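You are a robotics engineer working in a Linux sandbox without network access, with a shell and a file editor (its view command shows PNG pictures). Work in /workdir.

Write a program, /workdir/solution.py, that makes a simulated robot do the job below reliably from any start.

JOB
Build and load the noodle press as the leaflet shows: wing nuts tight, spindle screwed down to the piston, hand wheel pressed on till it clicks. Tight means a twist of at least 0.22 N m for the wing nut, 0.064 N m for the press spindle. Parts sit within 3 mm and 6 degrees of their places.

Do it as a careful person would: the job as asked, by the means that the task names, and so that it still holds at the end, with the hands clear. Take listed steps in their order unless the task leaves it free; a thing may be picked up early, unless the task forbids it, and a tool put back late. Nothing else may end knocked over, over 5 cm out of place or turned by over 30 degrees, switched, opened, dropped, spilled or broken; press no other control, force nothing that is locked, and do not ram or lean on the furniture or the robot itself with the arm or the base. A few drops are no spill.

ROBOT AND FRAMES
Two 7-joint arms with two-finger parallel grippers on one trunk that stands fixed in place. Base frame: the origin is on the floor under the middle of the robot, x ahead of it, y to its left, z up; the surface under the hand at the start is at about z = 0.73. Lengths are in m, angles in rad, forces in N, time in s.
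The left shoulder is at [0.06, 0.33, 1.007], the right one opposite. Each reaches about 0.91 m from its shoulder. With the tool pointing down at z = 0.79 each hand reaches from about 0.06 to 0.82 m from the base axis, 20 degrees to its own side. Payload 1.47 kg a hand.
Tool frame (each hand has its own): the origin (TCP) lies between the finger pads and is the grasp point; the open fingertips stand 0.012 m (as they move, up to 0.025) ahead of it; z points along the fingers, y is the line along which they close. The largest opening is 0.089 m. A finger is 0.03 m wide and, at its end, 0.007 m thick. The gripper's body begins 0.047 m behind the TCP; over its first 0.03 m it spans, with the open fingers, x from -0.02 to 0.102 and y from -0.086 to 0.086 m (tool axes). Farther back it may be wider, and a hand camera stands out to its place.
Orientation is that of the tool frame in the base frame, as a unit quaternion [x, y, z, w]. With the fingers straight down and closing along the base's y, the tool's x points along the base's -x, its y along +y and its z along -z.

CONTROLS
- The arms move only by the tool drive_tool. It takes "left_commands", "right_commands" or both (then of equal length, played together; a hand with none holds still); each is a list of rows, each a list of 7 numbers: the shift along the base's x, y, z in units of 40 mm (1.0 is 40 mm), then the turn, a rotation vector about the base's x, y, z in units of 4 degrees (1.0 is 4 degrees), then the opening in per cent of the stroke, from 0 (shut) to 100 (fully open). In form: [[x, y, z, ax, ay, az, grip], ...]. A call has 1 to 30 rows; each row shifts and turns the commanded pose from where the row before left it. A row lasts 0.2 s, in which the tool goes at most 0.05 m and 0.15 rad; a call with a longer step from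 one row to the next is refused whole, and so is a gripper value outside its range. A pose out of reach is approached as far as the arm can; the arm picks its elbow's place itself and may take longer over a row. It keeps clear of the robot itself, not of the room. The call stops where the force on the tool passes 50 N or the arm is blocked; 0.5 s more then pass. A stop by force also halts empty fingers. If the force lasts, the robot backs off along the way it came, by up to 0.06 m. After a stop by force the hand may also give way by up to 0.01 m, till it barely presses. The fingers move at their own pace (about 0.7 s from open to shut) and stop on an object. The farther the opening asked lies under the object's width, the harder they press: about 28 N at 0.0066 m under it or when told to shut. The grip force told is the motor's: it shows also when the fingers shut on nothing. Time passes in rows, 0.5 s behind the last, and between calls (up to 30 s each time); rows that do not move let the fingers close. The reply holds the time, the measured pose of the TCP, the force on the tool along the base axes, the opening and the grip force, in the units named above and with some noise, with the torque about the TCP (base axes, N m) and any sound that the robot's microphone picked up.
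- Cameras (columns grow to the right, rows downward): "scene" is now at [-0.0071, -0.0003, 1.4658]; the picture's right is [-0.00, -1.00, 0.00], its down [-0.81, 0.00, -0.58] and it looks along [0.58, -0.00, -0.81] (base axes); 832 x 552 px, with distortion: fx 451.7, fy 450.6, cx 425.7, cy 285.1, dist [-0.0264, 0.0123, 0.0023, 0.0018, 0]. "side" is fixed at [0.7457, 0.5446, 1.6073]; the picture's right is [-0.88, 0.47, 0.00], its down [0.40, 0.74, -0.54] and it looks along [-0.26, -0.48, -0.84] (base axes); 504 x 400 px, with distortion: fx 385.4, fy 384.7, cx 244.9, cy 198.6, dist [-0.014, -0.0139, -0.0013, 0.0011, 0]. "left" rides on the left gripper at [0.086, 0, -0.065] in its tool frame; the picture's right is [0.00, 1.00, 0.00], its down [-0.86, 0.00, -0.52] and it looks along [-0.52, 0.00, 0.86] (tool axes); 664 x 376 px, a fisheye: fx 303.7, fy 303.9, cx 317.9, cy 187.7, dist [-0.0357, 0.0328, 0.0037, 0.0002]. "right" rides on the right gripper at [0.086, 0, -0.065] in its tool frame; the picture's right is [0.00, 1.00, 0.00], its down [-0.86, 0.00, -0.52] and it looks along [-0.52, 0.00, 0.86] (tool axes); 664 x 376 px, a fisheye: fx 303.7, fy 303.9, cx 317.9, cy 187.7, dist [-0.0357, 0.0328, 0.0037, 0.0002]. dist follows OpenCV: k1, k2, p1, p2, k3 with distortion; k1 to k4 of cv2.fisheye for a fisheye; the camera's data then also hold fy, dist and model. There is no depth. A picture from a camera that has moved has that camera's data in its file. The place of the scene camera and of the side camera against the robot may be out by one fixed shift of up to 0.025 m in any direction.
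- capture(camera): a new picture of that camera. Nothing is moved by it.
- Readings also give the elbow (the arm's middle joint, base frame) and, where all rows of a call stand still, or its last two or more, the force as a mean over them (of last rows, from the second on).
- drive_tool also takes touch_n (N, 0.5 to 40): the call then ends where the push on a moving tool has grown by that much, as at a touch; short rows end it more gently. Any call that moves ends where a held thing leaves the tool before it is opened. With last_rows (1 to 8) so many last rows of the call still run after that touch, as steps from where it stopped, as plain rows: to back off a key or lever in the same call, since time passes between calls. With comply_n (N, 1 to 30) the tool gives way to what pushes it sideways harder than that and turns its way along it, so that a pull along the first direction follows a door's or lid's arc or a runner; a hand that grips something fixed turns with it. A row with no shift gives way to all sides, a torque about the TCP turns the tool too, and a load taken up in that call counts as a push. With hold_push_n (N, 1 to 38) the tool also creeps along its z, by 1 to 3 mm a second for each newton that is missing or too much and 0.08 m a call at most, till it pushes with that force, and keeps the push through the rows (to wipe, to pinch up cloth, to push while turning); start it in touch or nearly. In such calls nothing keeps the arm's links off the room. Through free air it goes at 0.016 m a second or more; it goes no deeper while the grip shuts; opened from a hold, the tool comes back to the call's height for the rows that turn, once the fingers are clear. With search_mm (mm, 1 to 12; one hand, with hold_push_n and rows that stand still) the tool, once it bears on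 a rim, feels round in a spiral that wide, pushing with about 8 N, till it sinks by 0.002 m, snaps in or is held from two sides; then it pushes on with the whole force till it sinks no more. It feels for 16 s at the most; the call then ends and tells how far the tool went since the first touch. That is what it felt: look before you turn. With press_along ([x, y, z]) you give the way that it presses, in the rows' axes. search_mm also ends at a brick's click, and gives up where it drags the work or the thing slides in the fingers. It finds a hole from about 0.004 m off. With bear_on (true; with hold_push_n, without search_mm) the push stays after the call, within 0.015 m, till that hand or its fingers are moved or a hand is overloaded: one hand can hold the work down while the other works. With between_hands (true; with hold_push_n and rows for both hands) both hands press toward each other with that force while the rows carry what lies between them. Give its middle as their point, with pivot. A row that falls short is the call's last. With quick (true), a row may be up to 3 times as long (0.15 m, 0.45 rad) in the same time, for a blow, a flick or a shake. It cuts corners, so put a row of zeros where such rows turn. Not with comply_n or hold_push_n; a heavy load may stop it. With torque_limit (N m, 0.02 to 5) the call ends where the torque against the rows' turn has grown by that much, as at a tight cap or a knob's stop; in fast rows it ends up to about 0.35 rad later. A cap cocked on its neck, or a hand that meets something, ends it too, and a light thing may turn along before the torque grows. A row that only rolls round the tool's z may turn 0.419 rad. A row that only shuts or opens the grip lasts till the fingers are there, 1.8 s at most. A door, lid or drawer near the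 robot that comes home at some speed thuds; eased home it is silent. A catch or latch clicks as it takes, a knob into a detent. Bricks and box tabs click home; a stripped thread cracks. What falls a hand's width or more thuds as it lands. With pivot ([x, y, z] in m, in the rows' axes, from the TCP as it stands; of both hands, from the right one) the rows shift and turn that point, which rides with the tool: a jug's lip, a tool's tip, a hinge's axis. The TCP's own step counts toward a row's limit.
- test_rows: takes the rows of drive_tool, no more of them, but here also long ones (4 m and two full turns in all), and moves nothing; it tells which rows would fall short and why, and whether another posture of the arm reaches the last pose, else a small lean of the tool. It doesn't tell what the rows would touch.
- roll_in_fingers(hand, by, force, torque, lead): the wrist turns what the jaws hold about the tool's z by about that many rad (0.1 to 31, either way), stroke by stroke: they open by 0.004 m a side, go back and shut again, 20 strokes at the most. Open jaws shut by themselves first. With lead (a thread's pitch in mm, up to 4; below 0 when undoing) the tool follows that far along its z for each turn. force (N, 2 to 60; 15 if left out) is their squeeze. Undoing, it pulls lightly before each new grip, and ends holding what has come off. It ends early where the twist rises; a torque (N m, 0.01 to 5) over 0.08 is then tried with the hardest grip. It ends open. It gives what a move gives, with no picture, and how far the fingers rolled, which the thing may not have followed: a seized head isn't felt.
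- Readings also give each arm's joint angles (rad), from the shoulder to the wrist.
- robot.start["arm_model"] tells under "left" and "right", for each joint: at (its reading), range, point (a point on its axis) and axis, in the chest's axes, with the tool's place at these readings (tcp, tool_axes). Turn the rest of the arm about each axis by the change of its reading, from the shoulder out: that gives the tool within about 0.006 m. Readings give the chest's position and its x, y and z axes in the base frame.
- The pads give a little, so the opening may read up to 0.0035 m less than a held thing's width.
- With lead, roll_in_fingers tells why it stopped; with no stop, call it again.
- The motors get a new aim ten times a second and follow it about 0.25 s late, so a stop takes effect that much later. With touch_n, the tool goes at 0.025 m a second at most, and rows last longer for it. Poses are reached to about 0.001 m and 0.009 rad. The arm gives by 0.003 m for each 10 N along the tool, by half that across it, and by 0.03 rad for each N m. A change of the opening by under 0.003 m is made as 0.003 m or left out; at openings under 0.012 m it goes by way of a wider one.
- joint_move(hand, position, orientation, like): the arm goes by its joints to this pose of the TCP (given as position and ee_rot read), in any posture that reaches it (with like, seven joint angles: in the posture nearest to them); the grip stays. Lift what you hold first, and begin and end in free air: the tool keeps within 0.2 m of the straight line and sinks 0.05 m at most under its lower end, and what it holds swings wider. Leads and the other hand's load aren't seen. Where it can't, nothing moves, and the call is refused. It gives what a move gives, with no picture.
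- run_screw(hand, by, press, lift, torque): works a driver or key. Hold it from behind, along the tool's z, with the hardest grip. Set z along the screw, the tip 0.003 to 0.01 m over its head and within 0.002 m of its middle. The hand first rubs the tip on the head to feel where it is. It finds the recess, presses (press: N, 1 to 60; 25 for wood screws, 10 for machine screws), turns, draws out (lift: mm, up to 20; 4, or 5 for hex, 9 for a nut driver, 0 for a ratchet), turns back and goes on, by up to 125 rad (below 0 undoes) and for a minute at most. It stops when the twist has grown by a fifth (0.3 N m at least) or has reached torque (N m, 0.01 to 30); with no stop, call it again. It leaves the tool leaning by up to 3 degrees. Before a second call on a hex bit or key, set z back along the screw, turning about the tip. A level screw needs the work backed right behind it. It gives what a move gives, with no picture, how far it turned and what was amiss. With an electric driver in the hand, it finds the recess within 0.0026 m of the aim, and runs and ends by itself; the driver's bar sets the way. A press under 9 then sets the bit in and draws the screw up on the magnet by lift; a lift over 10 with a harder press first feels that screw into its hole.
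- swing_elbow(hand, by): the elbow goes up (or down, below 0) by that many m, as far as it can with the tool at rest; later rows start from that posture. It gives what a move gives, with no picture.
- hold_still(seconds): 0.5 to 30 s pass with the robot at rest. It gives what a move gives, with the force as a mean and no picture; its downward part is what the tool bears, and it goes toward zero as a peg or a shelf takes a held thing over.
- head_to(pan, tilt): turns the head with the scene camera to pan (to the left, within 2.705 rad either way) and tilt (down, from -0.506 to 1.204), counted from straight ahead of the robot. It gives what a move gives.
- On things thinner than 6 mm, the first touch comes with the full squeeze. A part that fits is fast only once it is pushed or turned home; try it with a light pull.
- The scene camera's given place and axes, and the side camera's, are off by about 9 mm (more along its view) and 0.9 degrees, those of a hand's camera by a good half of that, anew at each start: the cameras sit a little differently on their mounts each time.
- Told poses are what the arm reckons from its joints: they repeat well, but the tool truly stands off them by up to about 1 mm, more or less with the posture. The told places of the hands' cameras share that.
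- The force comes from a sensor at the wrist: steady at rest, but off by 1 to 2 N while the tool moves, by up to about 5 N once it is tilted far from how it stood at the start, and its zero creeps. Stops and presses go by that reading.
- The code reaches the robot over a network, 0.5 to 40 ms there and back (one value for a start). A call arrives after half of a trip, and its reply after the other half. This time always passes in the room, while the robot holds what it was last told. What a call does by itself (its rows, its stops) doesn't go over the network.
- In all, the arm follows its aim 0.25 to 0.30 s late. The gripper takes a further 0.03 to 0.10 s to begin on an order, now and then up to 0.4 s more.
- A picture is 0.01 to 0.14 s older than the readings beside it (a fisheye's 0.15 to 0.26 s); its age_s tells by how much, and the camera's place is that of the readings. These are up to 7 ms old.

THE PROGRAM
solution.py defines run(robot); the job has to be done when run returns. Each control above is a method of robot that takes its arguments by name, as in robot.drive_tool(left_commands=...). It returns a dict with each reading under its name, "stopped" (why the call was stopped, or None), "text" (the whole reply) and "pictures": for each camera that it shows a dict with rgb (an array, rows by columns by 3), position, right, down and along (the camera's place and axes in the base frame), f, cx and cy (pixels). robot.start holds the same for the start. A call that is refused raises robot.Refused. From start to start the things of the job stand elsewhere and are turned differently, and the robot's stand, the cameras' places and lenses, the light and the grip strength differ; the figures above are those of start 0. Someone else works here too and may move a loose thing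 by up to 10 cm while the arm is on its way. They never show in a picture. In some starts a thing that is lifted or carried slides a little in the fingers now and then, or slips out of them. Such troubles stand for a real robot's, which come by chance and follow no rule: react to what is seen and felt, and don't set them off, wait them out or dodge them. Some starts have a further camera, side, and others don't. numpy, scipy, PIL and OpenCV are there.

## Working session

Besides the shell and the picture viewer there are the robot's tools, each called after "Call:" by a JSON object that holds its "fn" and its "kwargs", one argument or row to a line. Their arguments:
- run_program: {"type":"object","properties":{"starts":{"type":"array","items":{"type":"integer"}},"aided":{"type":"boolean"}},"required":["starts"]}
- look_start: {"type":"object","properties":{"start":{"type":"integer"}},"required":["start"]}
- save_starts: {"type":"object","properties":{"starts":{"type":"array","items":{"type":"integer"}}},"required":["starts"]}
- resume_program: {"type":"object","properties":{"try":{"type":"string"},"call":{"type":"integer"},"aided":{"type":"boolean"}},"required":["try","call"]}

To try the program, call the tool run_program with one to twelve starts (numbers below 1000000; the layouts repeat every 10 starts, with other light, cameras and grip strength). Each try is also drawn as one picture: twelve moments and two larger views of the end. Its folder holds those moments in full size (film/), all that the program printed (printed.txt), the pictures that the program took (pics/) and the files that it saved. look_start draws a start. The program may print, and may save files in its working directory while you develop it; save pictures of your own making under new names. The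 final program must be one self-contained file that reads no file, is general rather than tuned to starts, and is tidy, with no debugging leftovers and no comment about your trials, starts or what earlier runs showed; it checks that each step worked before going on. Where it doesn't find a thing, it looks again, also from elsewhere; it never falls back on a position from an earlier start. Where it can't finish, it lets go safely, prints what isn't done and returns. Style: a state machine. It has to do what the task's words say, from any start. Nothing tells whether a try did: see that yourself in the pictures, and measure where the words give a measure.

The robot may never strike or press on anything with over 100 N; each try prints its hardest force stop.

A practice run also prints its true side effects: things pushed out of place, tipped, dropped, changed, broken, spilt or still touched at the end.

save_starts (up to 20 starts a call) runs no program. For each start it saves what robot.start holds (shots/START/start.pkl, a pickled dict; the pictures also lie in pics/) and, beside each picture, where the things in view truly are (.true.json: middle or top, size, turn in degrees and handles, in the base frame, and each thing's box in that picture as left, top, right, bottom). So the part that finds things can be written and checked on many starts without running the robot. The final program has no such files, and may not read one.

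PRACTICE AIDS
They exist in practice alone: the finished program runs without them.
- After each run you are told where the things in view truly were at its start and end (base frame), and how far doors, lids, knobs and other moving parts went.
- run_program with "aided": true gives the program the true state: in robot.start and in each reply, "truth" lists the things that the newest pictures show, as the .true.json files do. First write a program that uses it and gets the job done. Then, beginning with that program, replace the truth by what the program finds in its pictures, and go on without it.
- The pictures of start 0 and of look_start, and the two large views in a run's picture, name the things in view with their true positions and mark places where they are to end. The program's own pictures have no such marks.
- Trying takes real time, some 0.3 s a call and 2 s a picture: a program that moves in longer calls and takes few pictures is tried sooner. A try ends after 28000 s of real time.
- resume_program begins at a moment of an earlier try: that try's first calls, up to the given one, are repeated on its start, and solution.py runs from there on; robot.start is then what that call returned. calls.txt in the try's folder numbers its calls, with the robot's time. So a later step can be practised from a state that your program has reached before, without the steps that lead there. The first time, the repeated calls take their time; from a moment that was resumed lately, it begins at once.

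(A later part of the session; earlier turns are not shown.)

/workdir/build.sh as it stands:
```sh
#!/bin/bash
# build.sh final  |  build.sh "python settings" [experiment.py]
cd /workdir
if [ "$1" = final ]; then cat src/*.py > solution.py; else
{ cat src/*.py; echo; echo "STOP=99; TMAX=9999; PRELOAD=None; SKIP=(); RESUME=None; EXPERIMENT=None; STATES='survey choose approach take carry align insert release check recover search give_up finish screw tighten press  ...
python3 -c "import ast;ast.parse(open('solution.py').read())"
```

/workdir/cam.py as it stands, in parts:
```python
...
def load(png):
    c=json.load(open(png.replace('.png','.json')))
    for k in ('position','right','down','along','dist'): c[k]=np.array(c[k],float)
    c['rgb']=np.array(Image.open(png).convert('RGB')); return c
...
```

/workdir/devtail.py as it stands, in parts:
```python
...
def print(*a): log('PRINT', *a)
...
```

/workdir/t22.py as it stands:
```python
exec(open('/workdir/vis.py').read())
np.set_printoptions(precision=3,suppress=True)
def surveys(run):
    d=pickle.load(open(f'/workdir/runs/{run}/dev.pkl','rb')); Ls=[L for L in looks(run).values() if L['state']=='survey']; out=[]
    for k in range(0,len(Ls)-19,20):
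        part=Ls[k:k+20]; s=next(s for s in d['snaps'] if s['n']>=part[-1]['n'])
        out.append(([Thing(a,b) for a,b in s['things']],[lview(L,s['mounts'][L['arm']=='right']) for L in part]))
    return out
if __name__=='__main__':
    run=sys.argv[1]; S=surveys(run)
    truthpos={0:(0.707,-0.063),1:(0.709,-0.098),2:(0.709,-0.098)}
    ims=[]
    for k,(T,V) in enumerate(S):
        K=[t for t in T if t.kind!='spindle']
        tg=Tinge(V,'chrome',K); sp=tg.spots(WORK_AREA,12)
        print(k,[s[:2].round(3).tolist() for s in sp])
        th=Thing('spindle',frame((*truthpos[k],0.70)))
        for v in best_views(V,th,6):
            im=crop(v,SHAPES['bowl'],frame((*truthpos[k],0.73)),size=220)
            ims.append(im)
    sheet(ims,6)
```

Call:
{"fn": "run_program", "kwargs": {
  "starts": [50,51,52,53,54,55,56,57,58,59]
}}

```text
start 50: the program ran to its end; ended at 1527 s after 737 calls; force stops 0; side effects: none; picture: runs/025_start50/film.png
truly, at the start (base frame, m): noodle press base middle [0.456, 0.031, 0.818], turned 1.0 degrees; noodle bowl middle [0.58, 0.177, 0.744], turned -83.0 degrees; bamboo sieve middle [0.555, 0.314, 0.749], turned -61.0 degrees; short pillar middle [0.665, 0.088, 0.755], turned -99.0 degrees; long pillar middle [0.428, 0.248, 0.765], turned -55.0 degrees; short pillar middle [0.765, 0.251, 0.755], turned 142.0 degrees; long pillar middle [0.374, 0.172, 0.765], turned 70.0 degrees; ring yoke middle [0.69, -0.053, 0.736], turned -90.0 degrees; press bridge middle [0.768, -0.02, 0.74], turned -90.0 degrees; brass die middle [0.414, -0.338, 0.742], turned 101.0 degrees; copper die middle [0.55, -0.33, 0.742], turned 149.0 degrees; black die middle [0.597, -0.16, 0.742], turned 90.0 degrees; red seal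 middle [0.717, -0.232, 0.756], turned -87.0 degrees; brass barrel middle [0.637, 0.324, 0.755], turned 178.0 degrees; rice dough middle [0.904, 0.259, 0.754], turned -66.0 degrees; wooden piston middle [0.728, 0.381, 0.742], turned 96.0 degrees
truly, at the end (base frame, m): noodle press base middle [0.457, 0.031, 0.818], turned 1.0 degrees; noodle bowl middle [0.458, 0.044, 0.758], turned -68.0 degrees; bamboo sieve middle [0.457, 0.045, 0.767], turned -90.0 degrees; short pillar middle [0.362, 0.043, 0.769], turned -171.0 degrees; long pillar middle [0.552, 0.045, 0.841], turned -69.0 degrees; short pillar middle [0.552, 0.045, 0.769], turned -34.0 degrees; long pillar middle [0.362, 0.043, 0.841], turned 56.0 degrees; ring yoke middle [0.457, 0.044, 0.8], turned 1.0 degrees; press bridge middle [0.457, 0.044, 0.886], turned 1.0 degrees; brass die middle [0.457, 0.045, 0.806], turned 147.0 degrees; copper die middle [0.368, -0.002, 0.756], turned -150.0 degrees; black die middle [0.546, -0.001, 0.756], turned 121.0 degrees; red seal middle [0.458, 0.045, 0.808], turned -65.0 degrees; brass barrel middle [0.457, 0.045, 0.835], turned 148.0 degrees; rice dough middle [0.457, 0.046, 0.822], turned -133.0 degrees; wooden piston middle [0.456, 0.046, 0.858], turned 73.0 degrees
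short pillar: the part does not go into its seat

start 51: the program ran to its end; ended at 1502 s after 710 calls; force stops 0; side effects: none; picture: runs/025_start51/film.png
truly, at the start (base frame, m): noodle press base middle [0.568, -0.02, 0.818], turned -90.0 degrees; noodle bowl middle [0.55, 0.2, 0.744], turned -111.0 degrees; bamboo sieve middle [0.313, 0.135, 0.749], turned -74.0 degrees; short pillar middle [0.393, 0.23, 0.755], turned -13.0 degrees; long pillar middle [0.783, 0.345, 0.765], turned 30.0 degrees; short pillar middle [0.447, 0.07, 0.755], turned 80.0 degrees; long pillar middle [0.725, 0.325, 0.765], turned -58.0 degrees; ring yoke middle [0.691, -0.045, 0.736], turned 98.0 degrees; press bridge middle [0.768, -0.02, 0.74], turned -90.0 degrees; brass die middle [0.425, -0.048, 0.742], turned -71.0 degrees; copper die middle [0.585, -0.307, 0.742], turned -142.0 degrees; black die middle [0.415, -0.155, 0.742], turned -141.0 degrees; red seal middle [0.713, -0.258, 0.756], turned -75.0 degrees; brass barrel middle [0.694, 0.459, 0.755], turned -30.0 degrees; rice dough middle [0.696, 0.115, 0.754], turned 16.0 degrees; wooden piston middle [0.55, 0.334, 0.742], turned 165.0 degrees
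truly, at the end (base frame, m): noodle press base middle [0.568, -0.02, 0.818], turned -90.0 degrees; noodle bowl middle [0.58, -0.02, 0.758], turned -23.0 degrees; bamboo sieve middle [0.58, -0.019, 0.767], turned -105.0 degrees; short pillar middle [0.58, -0.115, 0.769], turned -7.0 degrees; long pillar middle [0.581, -0.115, 0.841], turned -6.0 degrees; short pillar middle [0.581, 0.075, 0.769], turned 62.0 degrees; long pillar middle [0.581, 0.075, 0.841], turned -90.0 degrees; ring yoke middle [0.58, -0.02, 0.8], turned -90.0 degrees; press bridge middle [0.58, -0.019, 0.886], turned -90.0 degrees; brass die middle [0.58, -0.02, 0.806], turned -86.0 degrees; copper die middle [0.535, 0.069, 0.756], turned -173.0 degrees; black die middle [0.536, -0.108, 0.756], turned -50.0 degrees; red seal middle [0.579, -0.019, 0.808], turned 47.0 degrees; brass barrel middle [0.579, -0.02, 0.835], turned -59.0 degrees; rice dough middle [0.579, -0.019, 0.822], turned 2.0 degrees; wooden piston middle [0.579, -0.019, 0.858], turned 138.0 degrees
barrel: stopped in row 20 (left hand): the held thing left the tool; the commanded pose is now the measured one
bridge: stopped in row 20 (right hand): the held thing left the tool; the commanded pose is now the measured one

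start 52: the program ran to its end; ended at 1403 s after 690 calls; force stops 0; side effects: none; picture: runs/025_start52/film.png
truly, at the start (base frame, m): noodle press base middle [0.56, -0.063, 0.818], turned -88.0 degrees; noodle bowl middle [0.33, 0.102, 0.744], turned -74.0 degrees; bamboo sieve middle [0.44, 0.366, 0.749], turned -87.0 degrees; short pillar middle [0.584, 0.129, 0.755], turned -59.0 degrees; long pillar middle [0.578, 0.208, 0.765], turned -27.0 degrees; short pillar middle [0.866, 0.302, 0.755], turned 169.0 degrees; long pillar middle [0.489, 0.255, 0.765], turned -165.0 degrees; ring yoke middle [0.689, -0.014, 0.736], turned -88.0 degrees; press bridge middle [0.761, 0.036, 0.74], turned -93.0 degrees; brass die middle [0.413, -0.098, 0.742], turned -148.0 degrees; copper die middle [0.485, -0.362, 0.742], turned -24.0 degrees; black die middle [0.564, -0.278, 0.742], turned 16.0 degrees; red seal middle [0.721, -0.245, 0.756], turned -90.0 degrees; brass barrel middle [0.585, 0.325, 0.755], turned -7.0 degrees; rice dough middle [0.627, 0.385, 0.754], turned 40.0 degrees; wooden piston middle [0.737, 0.341, 0.742], turned -125.0 degrees
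truly, at the end (base frame, m): noodle press base middle [0.56, -0.063, 0.818], turned -88.0 degrees; noodle bowl middle [0.573, -0.064, 0.758], turned -178.0 degrees; bamboo sieve middle [0.573, -0.064, 0.767], turned -124.0 degrees; short pillar middle [0.569, 0.033, 0.769], turned 55.0 degrees; long pillar middle [0.569, 0.032, 0.841], turned -36.0 degrees; short pillar middle [0.576, -0.157, 0.769], turned 166.0 degrees; long pillar middle [0.577, -0.157, 0.841], turned -131.0 degrees; ring yoke middle [0.573, -0.063, 0.8], turned 92.0 degrees; press bridge middle [0.572, -0.063, 0.886], turned -88.0 degrees; brass die middle [0.573, -0.063, 0.806], turned -146.0 degrees; copper die middle [0.524, 0.025, 0.756], turned 37.0 degrees; black die middle [0.53, -0.153, 0.756], turned 47.0 degrees; red seal middle [0.573, -0.062, 0.808], turned -136.0 degrees; brass barrel middle [0.574, -0.062, 0.835], turned -65.0 degrees; rice dough middle [0.574, -0.064, 0.822], turned -3.0 degrees; wooden piston middle [0.573, -0.062, 0.858], turned -166.0 degrees
sieve: the part is no longer where it was

start 53: the program ran to its end; ended at 1464 s after 707 calls; force stops 0; side effects: none; picture: runs/025_start53/film.png
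truly, at the start (base frame, m): noodle press base middle [0.461, 0.093, 0.818], turned 10.0 degrees; noodle bowl middle [0.414, 0.28, 0.744], turned 59.0 degrees; bamboo sieve middle [0.536, 0.267, 0.749], turned -99.0 degrees; short pillar middle [0.744, 0.477, 0.755], turned 32.0 degrees; long pillar middle [0.83, 0.326, 0.765], turned 124.0 degrees; short pillar middle [0.599, 0.312, 0.755], turned 179.0 degrees; long pillar middle [0.78, 0.364, 0.765], turned -146.0 degrees; ring yoke middle [0.7, -0.008, 0.736], turned -90.0 degrees; press bridge middle [0.768, 0.03, 0.74], turned -90.0 degrees; brass die middle [0.59, -0.067, 0.742], turned 89.0 degrees; copper die middle [0.294, -0.195, 0.742], turned -22.0 degrees; black die middle [0.501, -0.066, 0.742], turned 150.0 degrees; red seal middle [0.718, -0.22, 0.756], turned -87.0 degrees; brass barrel middle [0.651, 0.238, 0.755], turned 66.0 degrees; rice dough middle [0.568, 0.441, 0.754], turned 123.0 degrees; wooden piston middle [0.656, 0.338, 0.742], turned 168.0 degrees
truly, at the end (base frame, m): noodle press base middle [0.461, 0.093, 0.818], turned 10.0 degrees; noodle bowl middle [0.459, 0.107, 0.758], turned 10.0 degrees; bamboo sieve middle [0.459, 0.106, 0.767], turned -119.0 degrees; short pillar middle [0.552, 0.122, 0.769], turned -91.0 degrees; long pillar middle [0.553, 0.123, 0.841], turned 119.0 degrees; short pillar middle [0.365, 0.089, 0.769], turned 11.0 degrees; long pillar middle [0.366, 0.09, 0.841], turned 90.0 degrees; ring yoke middle [0.46, 0.105, 0.8], turned 10.0 degrees; press bridge middle [0.459, 0.106, 0.886], turned -170.0 degrees; brass die middle [0.459, 0.105, 0.806], turned 86.0 degrees; copper die middle [0.381, 0.046, 0.756], turned 127.0 degrees; black die middle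 [0.554, 0.077, 0.756], turned -95.0 degrees; red seal middle [0.459, 0.105, 0.808], turned -140.0 degrees; brass barrel middle [0.459, 0.105, 0.835], turned 46.0 degrees; rice dough middle [0.46, 0.106, 0.822], turned 92.0 degrees; wooden piston middle [0.459, 0.106, 0.858], turned 134.0 degrees
seal: the part has swung in the fingers

start 54: the program ran to its end; ended at 492 s after 223 calls; force stops 4, the hardest at 59 N; side effects: none; picture: runs/025_start54/film.png
truly, at the start (base frame, m): noodle press base middle [0.463, -0.094, 0.818], turned 178.0 degrees; noodle bowl middle [0.393, 0.25, 0.744], turned 4.0 degrees; bamboo sieve middle [0.59, 0.108, 0.749], turned 97.0 degrees; short pillar middle [0.516, 0.051, 0.755], turned -52.0 degrees; long pillar middle [0.574, 0.331, 0.765], turned -109.0 degrees; short pillar middle [0.723, 0.434, 0.755], turned 152.0 degrees; long pillar middle [0.601, 0.197, 0.765], turned 33.0 degrees; ring yoke middle [0.684, -0.071, 0.736], turned -89.0 degrees; press bridge middle [0.768, -0.02, 0.74], turned -90.0 degrees; brass die middle [0.525, -0.265, 0.742], turned 3.0 degrees; copper die middle [0.384, -0.306, 0.742], turned 78.0 degrees; black die middle [0.466, -0.387, 0.742], turned -120.0 degrees; red seal middle [0.721, -0.245, 0.756], turned -90.0 degrees; brass barrel middle [0.374, 0.104, 0.755], turned -31.0 degrees; rice dough middle [0.83, 0.276, 0.754], turned -128.0 degrees; wooden piston middle [0.626, 0.339, 0.742], turned -13.0 degrees
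truly, at the end (base frame, m): noodle press base middle [0.49, -0.001, 0.818], turned -171.0 degrees; noodle bowl middle [0.494, -0.014, 0.758], turned 72.0 degrees; bamboo sieve middle [0.604, 0.114, 0.749], turned 98.0 degrees; short pillar middle [0.455, 0.13, 0.755], turned -62.0 degrees; long pillar middle [0.574, 0.331, 0.765], turned -109.0 degrees; short pillar middle [0.723, 0.434, 0.755], turned 152.0 degrees; long pillar middle [0.601, 0.197, 0.765], turned 33.0 degrees; ring yoke middle [0.684, -0.071, 0.736], turned -89.0 degrees; press bridge middle [0.768, -0.02, 0.74], turned -90.0 degrees; brass die middle [0.525, -0.265, 0.742], turned 3.0 degrees; copper die middle [0.329, 0.221, 0.742], turned 175.0 degrees; black die middle [0.466, -0.387, 0.742], turned -120.0 degrees; red seal middle [0.721, -0.245, 0.756], turned -90.0 degrees; brass barrel middle [0.374, 0.104, 0.755], turned -31.0 degrees; rice dough middle [0.83, 0.276, 0.754], turned -128.0 degrees; wooden piston middle [0.626, 0.339, 0.742], turned -13.0 degrees
copper die: the part is no longer where it was
copper die: stopped in row 16 (right hand): the force on the tool passed its limit at 59 N (the readings are from after the stop); the commanded pose is now the measured one
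copper die: the part is not seen where it was left
copper die: stopped in row 26 (right hand): the force on the tool passed its limit at 50 N (the readings are from after the stop); the commanded pose is now the measured one
copper die: the arm fell short
copper die: stopped in row 5 (right hand): the force on the tool passed its limit at 50 N (the readings are from after the stop); the commanded pose is now the measured one
copper die: stopped in row 5 (right hand): the force on the tool passed its limit at 50 N (the readings are from after the stop); the commanded pose is now the measured one
Not done: copper die, black die, sieve, short pillar, short pillar, yoke, brass die, seal, barrel, dough, piston, long pillar, long pillar, bridge, wing nut, wing nut, spindle, wheel

start 55: the program ran to its end; ended at 1416 s after 674 calls; force stops 0; side effects: none; picture: runs/025_start55/film.png
truly, at the start (base frame, m): noodle press base middle [0.438, -0.114, 0.818], turned -6.0 degrees; noodle bowl middle [0.376, 0.27, 0.744], turned -34.0 degrees; bamboo sieve middle [0.516, 0.209, 0.749], turned -165.0 degrees; short pillar middle [0.557, -0.005, 0.755], turned -72.0 degrees; long pillar middle [0.647, 0.262, 0.765], turned 83.0 degrees; short pillar middle [0.573, 0.139, 0.755], turned 83.0 degrees; long pillar middle [0.619, 0.396, 0.765], turned 165.0 degrees; ring yoke middle [0.688, 0.019, 0.736], turned -90.0 degrees; press bridge middle [0.767, 0.022, 0.74], turned -91.0 degrees; brass die middle [0.531, -0.238, 0.742], turned -93.0 degrees; copper die middle [0.507, -0.314, 0.742], turned -90.0 degrees; black die middle [0.622, -0.178, 0.742], turned -10.0 degrees; red seal middle [0.806, -0.195, 0.756], turned -118.0 degrees; brass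 barrel middle [0.736, 0.462, 0.755], turned -92.0 degrees; rice dough middle [0.764, 0.221, 0.754], turned -92.0 degrees; wooden piston middle [0.569, 0.3, 0.742], turned -116.0 degrees
truly, at the end (base frame, m): noodle press base middle [0.438, -0.114, 0.818], turned -6.0 degrees; noodle bowl middle [0.44, -0.1, 0.758], turned -55.0 degrees; bamboo sieve middle [0.44, -0.101, 0.767], turned 157.0 degrees; short pillar middle [0.346, -0.091, 0.769], turned -111.0 degrees; long pillar middle [0.346, -0.091, 0.841], turned 28.0 degrees; short pillar middle [0.534, -0.111, 0.769], turned -31.0 degrees; long pillar middle [0.535, -0.111, 0.841], turned 99.0 degrees; ring yoke middle [0.44, -0.101, 0.8], turned 174.0 degrees; press bridge middle [0.44, -0.101, 0.886], turned 174.0 degrees; brass die middle [0.441, -0.102, 0.806], turned -83.0 degrees; copper die middle [0.347, -0.136, 0.756], turned -21.0 degrees; black die middle [0.523, -0.155, 0.756], turned 13.0 degrees; red seal middle [0.441, -0.103, 0.808], turned -48.0 degrees; brass barrel middle [0.441, -0.101, 0.835], turned -173.0 degrees; rice dough middle [0.44, -0.102, 0.822], turned -125.0 degrees; wooden piston middle [0.441, -0.1, 0.858], turned -174.0 degrees

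start 56: the program ran to its end; ended at 1645 s after 617 calls; force stops 0; side effects: none; picture: runs/025_start56/film.png
truly, at the start (base frame, m): noodle press base middle [0.574, -0.014, 0.818], turned -89.0 degrees; noodle bowl middle [0.543, 0.194, 0.744], turned -99.0 degrees; bamboo sieve middle [0.533, 0.363, 0.749], turned 121.0 degrees; short pillar middle [0.415, 0.07, 0.755], turned -9.0 degrees; long pillar middle [0.805, 0.262, 0.765], turned -155.0 degrees; short pillar middle [0.659, 0.214, 0.755], turned 32.0 degrees; long pillar middle [0.361, 0.121, 0.765], turned 123.0 degrees; ring yoke middle [0.689, -0.029, 0.736], turned -90.0 degrees; press bridge middle [0.768, -0.02, 0.74], turned -90.0 degrees; brass die middle [0.437, -0.353, 0.742], turned 84.0 degrees; copper die middle [0.36, -0.264, 0.742], turned 33.0 degrees; black die middle [0.377, -0.159, 0.742], turned 123.0 degrees; red seal middle [0.732, -0.243, 0.756], turned -101.0 degrees; brass barrel middle [0.634, 0.31, 0.755], turned -114.0 degrees; rice dough middle [0.652, 0.152, 0.754], turned -96.0 degrees; wooden piston middle [0.746, 0.172, 0.742], turned -6.0 degrees
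truly, at the end (base frame, m): noodle press base middle [0.574, -0.014, 0.818], turned -89.0 degrees; noodle bowl middle [0.586, -0.015, 0.758], turned -8.0 degrees; bamboo sieve middle [0.533, 0.363, 0.749], turned 121.0 degrees; short pillar middle [0.415, 0.07, 0.755], turned -9.0 degrees; long pillar middle [0.805, 0.262, 0.765], turned -155.0 degrees; short pillar middle [0.659, 0.214, 0.755], turned 32.0 degrees; long pillar middle [0.361, 0.121, 0.765], turned 123.0 degrees; ring yoke middle [0.689, -0.029, 0.736], turned -90.0 degrees; press bridge middle [0.768, -0.02, 0.74], turned -90.0 degrees; brass die middle [0.437, -0.353, 0.742], turned 84.0 degrees; copper die middle [0.54, 0.073, 0.756], turned 79.0 degrees; black die middle [0.544, -0.102, 0.756], turned -146.0 degrees; red seal middle [0.732, -0.243, 0.756], turned -101.0 degrees; brass barrel middle [0.634, 0.31, 0.755], turned -114.0 degrees; rice dough middle [0.652, 0.152, 0.754], turned -96.0 degrees; wooden piston middle [0.746, 0.172, 0.742], turned -6.0 degrees
sieve: the part is not to be seen
sieve: the part is not to be seen
sieve: the part is not to be seen
sieve: the part is not to be seen
sieve: the part is not to be seen
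sieve: the part is not to be seen
sieve: the part is not to be seen
sieve: the part is not to be seen
sieve: the part is not to be seen
sieve: the part is not to be seen
sieve: the part is not to be seen
sieve: the part is not to be seen
Not done: sieve, short pillar, short pillar, yoke, brass die, seal, barrel, dough, piston, long pillar, long pillar, bridge, wing nut, wing nut, spindle, wheel

start 57: the program ran to its end; ended at 1464 s after 712 calls; force stops 0; side effects: none; picture: runs/025_start57/film.png
truly, at the start (base frame, m): noodle press base middle [0.551, 0.048, 0.818], turned -85.0 degrees; noodle bowl middle [0.445, 0.281, 0.744], turned -176.0 degrees; bamboo sieve middle [0.581, 0.412, 0.749], turned 83.0 degrees; short pillar middle [0.677, 0.478, 0.755], turned -28.0 degrees; long pillar middle [0.413, 0.054, 0.765], turned 80.0 degrees; short pillar middle [0.802, 0.317, 0.755], turned -62.0 degrees; long pillar middle [0.511, 0.411, 0.765], turned -160.0 degrees; ring yoke middle [0.688, 0.058, 0.736], turned -91.0 degrees; press bridge middle [0.763, 0.032, 0.74], turned -91.0 degrees; brass die middle [0.518, -0.262, 0.742], turned 90.0 degrees; copper die middle [0.774, -0.369, 0.742], turned -96.0 degrees; black die middle [0.388, -0.11, 0.742], turned -53.0 degrees; red seal middle [0.726, -0.191, 0.756], turned -93.0 degrees; brass barrel middle [0.679, 0.268, 0.755], turned 56.0 degrees; rice dough middle [0.747, 0.267, 0.754], turned 78.0 degrees; wooden piston middle [0.739, 0.43, 0.742], turned 169.0 degrees
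truly, at the end (base frame, m): noodle press base middle [0.551, 0.048, 0.818], turned -85.0 degrees; noodle bowl middle [0.563, 0.049, 0.758], turned -83.0 degrees; bamboo sieve middle [0.564, 0.049, 0.767], turned 43.0 degrees; short pillar middle [0.572, -0.046, 0.769], turned -82.0 degrees; long pillar middle [0.556, 0.143, 0.841], turned 93.0 degrees; short pillar middle [0.556, 0.144, 0.769], turned -116.0 degrees; long pillar middle [0.571, -0.046, 0.841], turned 138.0 degrees; ring yoke middle [0.564, 0.049, 0.8], turned 94.0 degrees; press bridge middle [0.564, 0.049, 0.886], turned -86.0 degrees; brass die middle [0.565, 0.048, 0.806], turned 111.0 degrees; copper die middle [0.512, 0.133, 0.756], turned 29.0 degrees; black die middle [0.526, -0.042, 0.756], turned -138.0 degrees; red seal middle [0.565, 0.048, 0.808], turned -75.0 degrees; brass barrel middle [0.565, 0.048, 0.835], turned 30.0 degrees; rice dough middle [0.566, 0.049, 0.822], turned 61.0 degrees; wooden piston middle [0.565, 0.047, 0.858], turned 126.0 degrees

start 58: the program ran to its end; ended at 1438 s after 690 calls; force stops 0; side effects: none; picture: runs/025_start58/film.png
truly, at the start (base frame, m): noodle press base middle [0.519, -0.115, 0.818], turned -90.0 degrees; noodle bowl middle [0.754, 0.315, 0.744], turned -147.0 degrees; bamboo sieve middle [0.607, 0.205, 0.749], turned -129.0 degrees; short pillar middle [0.396, 0.113, 0.755], turned 63.0 degrees; long pillar middle [0.422, -0.017, 0.765], turned -105.0 degrees; short pillar middle [0.73, 0.217, 0.755], turned 41.0 degrees; long pillar middle [0.461, 0.145, 0.765], turned -150.0 degrees; ring yoke middle [0.668, -0.066, 0.736], turned -96.0 degrees; press bridge middle [0.768, -0.12, 0.74],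 turned -90.0 degrees; brass die middle [0.381, -0.416, 0.742], turned -147.0 degrees; copper die middle [0.624, -0.37, 0.742], turned -111.0 degrees; black die middle [0.38, -0.284, 0.742], turned -61.0 degrees; red seal middle [0.721, -0.345, 0.756], turned -90.0 degrees; brass barrel middle [0.697, 0.141, 0.755], turned -159.0 degrees; rice dough middle [0.575, 0.117, 0.754], turned -26.0 degrees; wooden piston middle [0.333, 0.166, 0.742], turned 52.0 degrees
truly, at the end (base frame, m): noodle press base middle [0.518, -0.116, 0.818], turned -90.0 degrees; noodle bowl middle [0.531, -0.115, 0.758], turned 136.0 degrees; bamboo sieve middle [0.532, -0.115, 0.767], turned -159.0 degrees; short pillar middle [0.531, -0.021, 0.769], turned -112.0 degrees; long pillar middle [0.53, -0.02, 0.841], turned -109.0 degrees; short pillar middle [0.531, -0.21, 0.769], turned 67.0 degrees; long pillar middle [0.531, -0.211, 0.841], turned -178.0 degrees; ring yoke middle [0.531, -0.115, 0.8], turned -90.0 degrees; press bridge middle [0.531, -0.116, 0.886], turned -90.0 degrees; brass die middle [0.531, -0.116, 0.806], turned -102.0 degrees; copper die middle [0.486, -0.028, 0.756], turned -141.0 degrees; black die middle [0.486, -0.204, 0.756], turned 44.0 degrees; red seal middle [0.53, -0.116, 0.808], turned 41.0 degrees; brass barrel middle [0.531, -0.115, 0.835], turned 170.0 degrees; rice dough middle [0.53, -0.115, 0.822], turned -59.0 degrees; wooden piston middle [0.531, -0.116, 0.858], turned 16.0 degrees

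start 59: the program ran to its end; ended at 1785 s after 836 calls; force stops 0; side effects: none; picture: runs/025_start59/film.png
truly, at the start (base frame, m): noodle press base middle [0.568, -0.02, 0.818], turned -90.0 degrees; noodle bowl middle [0.378, 0.286, 0.744], turned 107.0 degrees; bamboo sieve middle [0.779, 0.362, 0.749], turned -104.0 degrees; short pillar middle [0.479, 0.203, 0.755], turned -131.0 degrees; long pillar middle [0.509, 0.315, 0.765], turned 85.0 degrees; short pillar middle [0.609, 0.367, 0.755], turned -19.0 degrees; long pillar middle [0.584, 0.217, 0.765], turned 164.0 degrees; ring yoke middle [0.692, -0.029, 0.736], turned -93.0 degrees; press bridge middle [0.763, -0.023, 0.74], turned -88.0 degrees; brass die middle [0.469, -0.237, 0.742], turned -79.0 degrees; copper die middle [0.383, -0.208, 0.742], turned 80.0 degrees; black die middle [0.408, -0.326, 0.742], turned -164.0 degrees; red seal middle [0.732, -0.232, 0.756], turned -84.0 degrees; brass barrel middle [0.61, 0.283, 0.755], turned -163.0 degrees; rice dough middle [0.7, 0.122, 0.754], turned -136.0 degrees; wooden piston middle [0.4, 0.077, 0.742], turned 6.0 degrees
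truly, at the end (base frame, m): noodle press base middle [0.568, -0.02, 0.818], turned -90.0 degrees; noodle bowl middle [0.58, -0.019, 0.758], turned -118.0 degrees; bamboo sieve middle [0.581, -0.02, 0.767], turned -165.0 degrees; short pillar middle [0.58, 0.075, 0.769], turned -174.0 degrees; long pillar middle [0.58, -0.116, 0.841], turned -19.0 degrees; short pillar middle [0.581, -0.115, 0.769], turned 31.0 degrees; long pillar middle [0.581, 0.075, 0.841], turned 150.0 degrees; ring yoke middle [0.581, -0.021, 0.8], turned 90.0 degrees; press bridge middle [0.581, -0.019, 0.886], turned -90.0 degrees; brass die middle [0.581, -0.021, 0.806], turned -61.0 degrees; copper die middle [0.536, 0.068, 0.756], turned 121.0 degrees; black die middle [0.535, -0.108, 0.756], turned 135.0 degrees; red seal middle [0.581, -0.021, 0.808], turned -151.0 degrees; brass barrel middle [0.581, -0.021, 0.835], turned 136.0 degrees; rice dough middle [0.581, -0.022, 0.822], turned -154.0 degrees; wooden piston middle [0.581, -0.022, 0.858], turned 2.0 degrees
copper die: stopped in row 8 (left hand): the held thing left the tool; the commanded pose is now the measured one
dough: the fingers did not shut on the part
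long pillar: stopped in row 12 (left hand): the held thing left the tool; the commanded pose is now the measured one
long pillar: the hand met something on its way to the part
wing nut: stopped in row 14 (right hand): the held thing left the tool; the commanded pose is now the measured one
```

View /workdir/runs/025_start54/film.png

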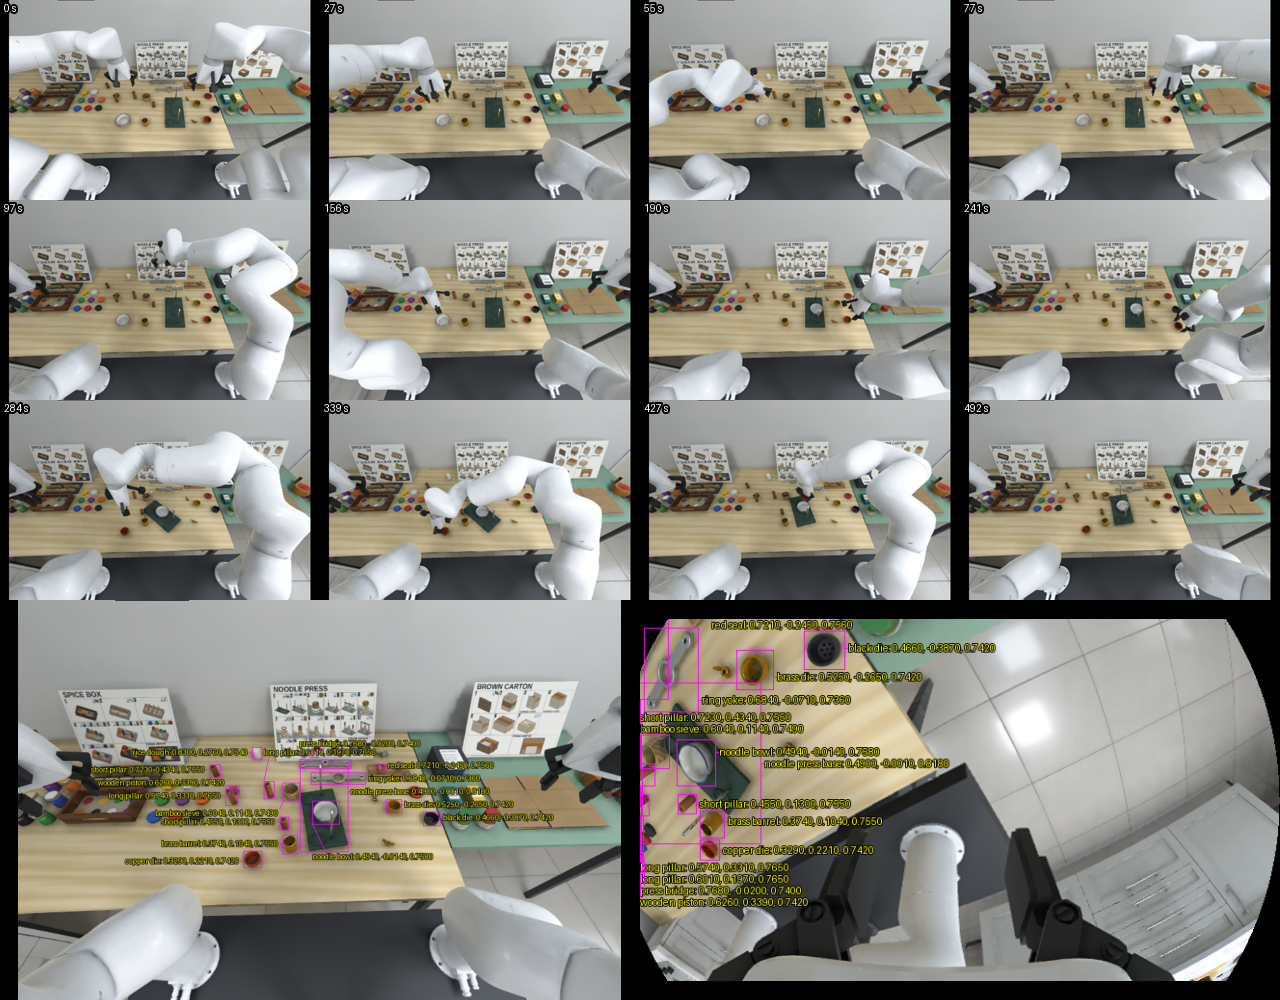

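```bash
cd /workdir; ls runs/025_start54 runs/025_start54/pics | head -150 | tr '\n' ' '; sed -n 1,223p runs/025_start54/calls.txt | cut -c1-140 | sed -n 40,223p | awk 'NR<5 || NR>40' | head -60
```

```text
runs/025_start54: calls.txt film film.png pics printed.txt solution.py  runs/025_start54/pics: 000_left.json 000_left.png 000_right.json 000_right.png 000_scene.json 000_scene.png 000_side.json 000_side.png 012_left.json 012_left.png 015_left.json 015_left.png 017_left.json 017_left.png 020_left.json 020_left.png 022_left.json 022_left.png 025_left.json 025_left.png 027_left.json 027_left.png 030_left.json 030_left.png 033_left.json 033_left.png 035_left.json 035_left.png 042_right.json 042_right.png 045_right.json 045_right.png 047_right.json 047_right.png 050_right.json 050_right.png 052_right.json 052_right.png 055_right.json 055_right.png 057_right.json 057_right.png 060_right.json 060_right.png 062_right.json 062_right.png 065_right.json 065_right.png 070_left.json 070_left.png 075_left.json 075_left.png 077_left.json 077_left.png 081_left.json 081_left.png 083_left.json 083_left.png 089_left.json 089_left.png 093_right.json 093_right.png 097_right.json 097_right.png 104_right.json 104_right.png 107_right.json 107_right.png 109_right.json 109_right.png 111_right.json 111_right.png 113_right.json 113_right.png 116_right.json 116_right.png 119_right.json 119_right.png 124_right.json 124_right.png 127_right.json 127_right.png 137_right.json 137_right.png 142_right.json 142_right.png 144_right.json 144_right.png 147_right.json 147_right.png 149_right.json 149_right.png 157_left.json 157_left.png 159_left.json 159_left.png 161_left.json 161_left.png 164_left.json 164_left.png 166_left.json 166_left.png 168_left.json 168_left.png 173_right.json 173_right.png 177_right.json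 177_right.png 179_right.json 179_right.png 186_right.json 186_right.png 191_right.json 191_right.png 193_right.json 193_right.png 198_right.json 198_right.png 200_right.json 200_right.png 207_right.json 207_right.png 212_right.json 212_right.png 214_right.json 214_right.png 218_right.json 218_right.png 220_right.json 220_right.png 224_right.json 224_right.png 229_right.json 229_right.png 234_right.json 234_right.png 236_right.json 236_right.png 241_right.json 241_right.png 243_right.json 40 92.3 s capture
41 97.1 s drive_tool
42 97.1 s capture
43 100.7 s drive_tool
80 200.5 s swing_elbow
81 207.1 s drive_tool
82 209.5 s drive_tool
83 209.6 s capture
84 213.0 s drive_tool
85 213.0 s capture
86 216.4 s drive_tool
87 216.5 s capture
88 220.1 s drive_tool
89 220.1 s capture
90 223.6 s drive_tool
91 223.6 s capture
92 227.0 s drive_tool
93 227.0 s capture
94 234.7 s drive_tool
95 236.9 s drive_tool
96 236.9 s capture
97 238.6 s drive_tool
98 241.3 s drive_tool
99 242.7 s drive_tool
100 242.7 s capture
101 244.1 s drive_tool
102 245.5 s drive_tool
103 245.6 s capture
104 247.8 s drive_tool
105 254.5 s drive_tool
106 258.0 s drive_tool
107 259.2 s drive_tool
108 261.4 s drive_tool
109 268.1 s drive_tool
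110 270.3 s drive_tool
111 270.3 s capture
112 272.0 s drive_tool
113 273.3 s drive_tool
114 274.7 s drive_tool
115 277.3 s drive_tool
116 277.3 s capture
117 280.4 s drive_tool
118 280.4 s capture
119 284.0 s drive_tool
120 284.1 s capture
121 289.7 s drive_tool
122 289.8 s capture
123 291.0 s drive_tool
124 293.1 s drive_tool
125 293.9 s swing_elbow
126 300.4 s drive_tool
127 307.6 s drive_tool
128 308.5 s drive_tool
129 308.6 s capture
130 312.2 s drive_tool
131 312.2 s capture
132 315.7 s drive_tool
133 315.7 s capture
134 319.1 s drive_tool
135 319.2 s capture
```

```bash
cd /workdir && python3 - <<'EOF'
import cv2,json,numpy as np
ns=[93,97,119,124,127,137,142,144,147]
ims=[]
for n in ns:
    im=cv2.imread(f'runs/025_start54/pics/{n:03d}_right.png'); j=json.load(open(f'runs/025_start54/pics/{n:03d}_right.json'))
    print(n,np.round(j['position'],3),np.round(j['along'],2),np.round(j['right'],2))
    cv2.putText(im,str(n),(10,30),0,1,(0,0,255),2); ims.append(im)
cv2.imwrite('tmp/a.png',np.vstack([np.hstack(ims[i:i+3]) for i in (0,3,6)]))
EOF
ls runs/025_start54/film; sed -n 60,80p runs/025_start54/calls.txt
```

```text
93 [ 0.383 -0.244  0.906] [ 0.   -0.4  -0.92] [1. 0. 0.]
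97 [ 0.384 -0.235  0.836] [-0.   -0.4  -0.92] [ 1.  0. -0.]
119 [ 0.365 -0.482  0.87 ] [-0.19  0.7  -0.69] [-0.96 -0.26 -0.  ]
124 [ 0.36  -0.466  0.802] [-0.19  0.69 -0.7 ] [-0.97 -0.26  0.  ]
127 [ 0.36  -0.465  0.801] [-0.19  0.7  -0.69] [-0.97 -0.26 -0.  ]
137 [0.42  0.168 0.831] [-0.63  0.37 -0.69] [-0.5  -0.87 -0.  ]
142 [0.43  0.161 0.854] [-0.63  0.37 -0.69] [-0.5  -0.87 -0.  ]
144 [0.454 0.169 1.04 ] [-0.48  0.2  -0.86] [-0.38 -0.93 -0.  ]
147 [0.363 0.09  1.04 ] [-0.13  0.5  -0.86] [-0.97 -0.24 -0.  ]
00_0s.png
01_27s.png
02_55s.png
03_77s.png
04_97s.png
05_156s.png
06_190s.png
07_241s.png
08_284s.png
09_339s.png
10_427s.png
11_492s.png
60 161.7 s capture
61 163.9 s drive_tool
62 168.1 s drive_tool
63 168.1 s capture
64 170.3 s drive_tool
65 170.4 s capture
66 172.1 s drive_tool
67 174.6 s drive_tool
68 175.9 s drive_tool
69 178.5 s drive_tool
70 178.5 s capture
71 184.7 s drive_tool
72 190.5 s drive_tool
73 190.5 s capture
74 192.2 s drive_tool
75 194.9 s drive_tool
76 196.3 s drive_tool
77 196.3 s capture
78 197.5 s drive_tool
79 199.7 s drive_tool
80 200.5 s swing_elbow
```

View /workdir/tmp/a.png

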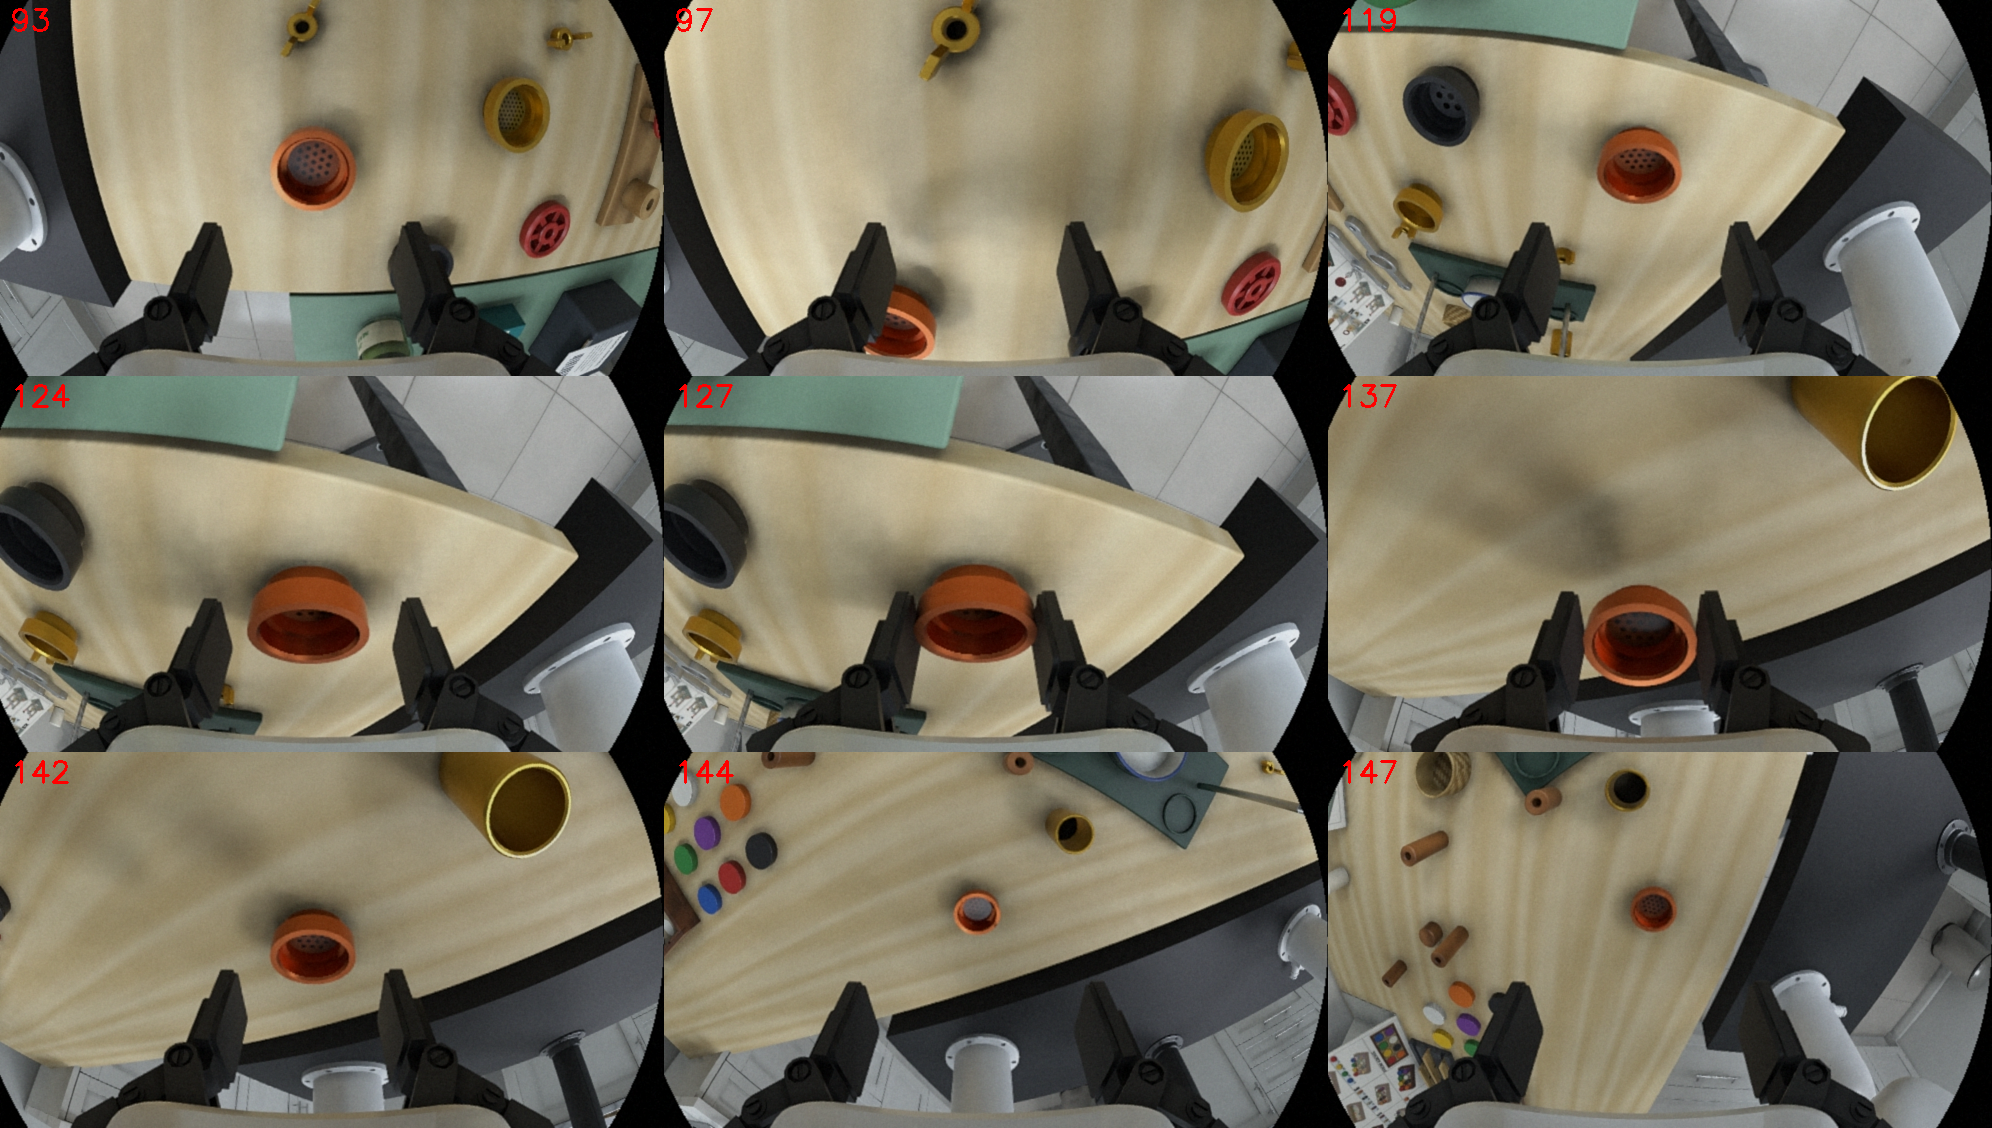

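```bash
cd /workdir && cp solution.py tmp/solution_v025.py && ./build.sh "TMAX=330" && python3 - <<'EOF'
import cv2,json,numpy as np,glob
fs=sorted(glob.glob('runs/025_start56/pics/*_left.png'))[1:11]
ims=[]
for f in fs[:9]:
    im=cv2.imread(f); cv2.putText(im,f[-12:],(10,30),0,1,(0,0,255),2); ims.append(im)
cv2.imwrite('tmp/a.png',np.vstack([np.hstack(ims[i:i+3]) for i in (0,3,6)]))
EOF
cat t24.py; cat ov.py
```

```text
# t24.py runs... : spindle finder hit rate on recorded surveys
exec(open('/workdir/t22.py').read().split("if __name__")[0])
TR={0:(.594,-.23),1:(.707,-.063),2:(.656,-.266),3:(.671,-.009),4:(.829,-.268),5:(.45,-.27),6:(.751,-.305),7:(.739,-.116),8:(.547,-.394),9:(.591,-.363)}
reps=int(sys.argv[1])
for run in sys.argv[2:]:
    for k,(T,V) in enumerate(surveys(run)):
        K=[t for t in T if t.kind!='spindle']; out=[]; t0=time.time()
        ch=Chart(V,WORK_AREA); tr=TR[int(run[-1])] if k==0 else (.709,-.098)
        for r in range(reps):
            f=find('spindle',1,ch,K)
            out.append(f"{f[0].score:.2f}/{np.linalg.norm(f[0].middle[:2]-tr)*1e3:.0f}mm/t{tilt_of(f[0].pose):.0f}" if f else 'MISS')
        print(run,k,*out,f'{(time.time()-t0)/reps:.0f}s',flush=True)
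# ov.py run n1 n2 ... : overlays ; no n -> list
exec(open('/workdir/vis.py').read())
run=sys.argv[1]; Ls=looks(run)
if len(sys.argv)==2: print([(n,L['state'],L['kind']) for n,L in Ls.items() if L['state']!='survey'])
else:
    ns=[int(a) for a in sys.argv[2:] if a.isdigit()]; raw='raw' in sys.argv
    sheet([overlay(Ls[n],[] if raw else None,2 if len(ns)==1 else 1) for n in ns],2 if len(ns)>1 else 1)
```

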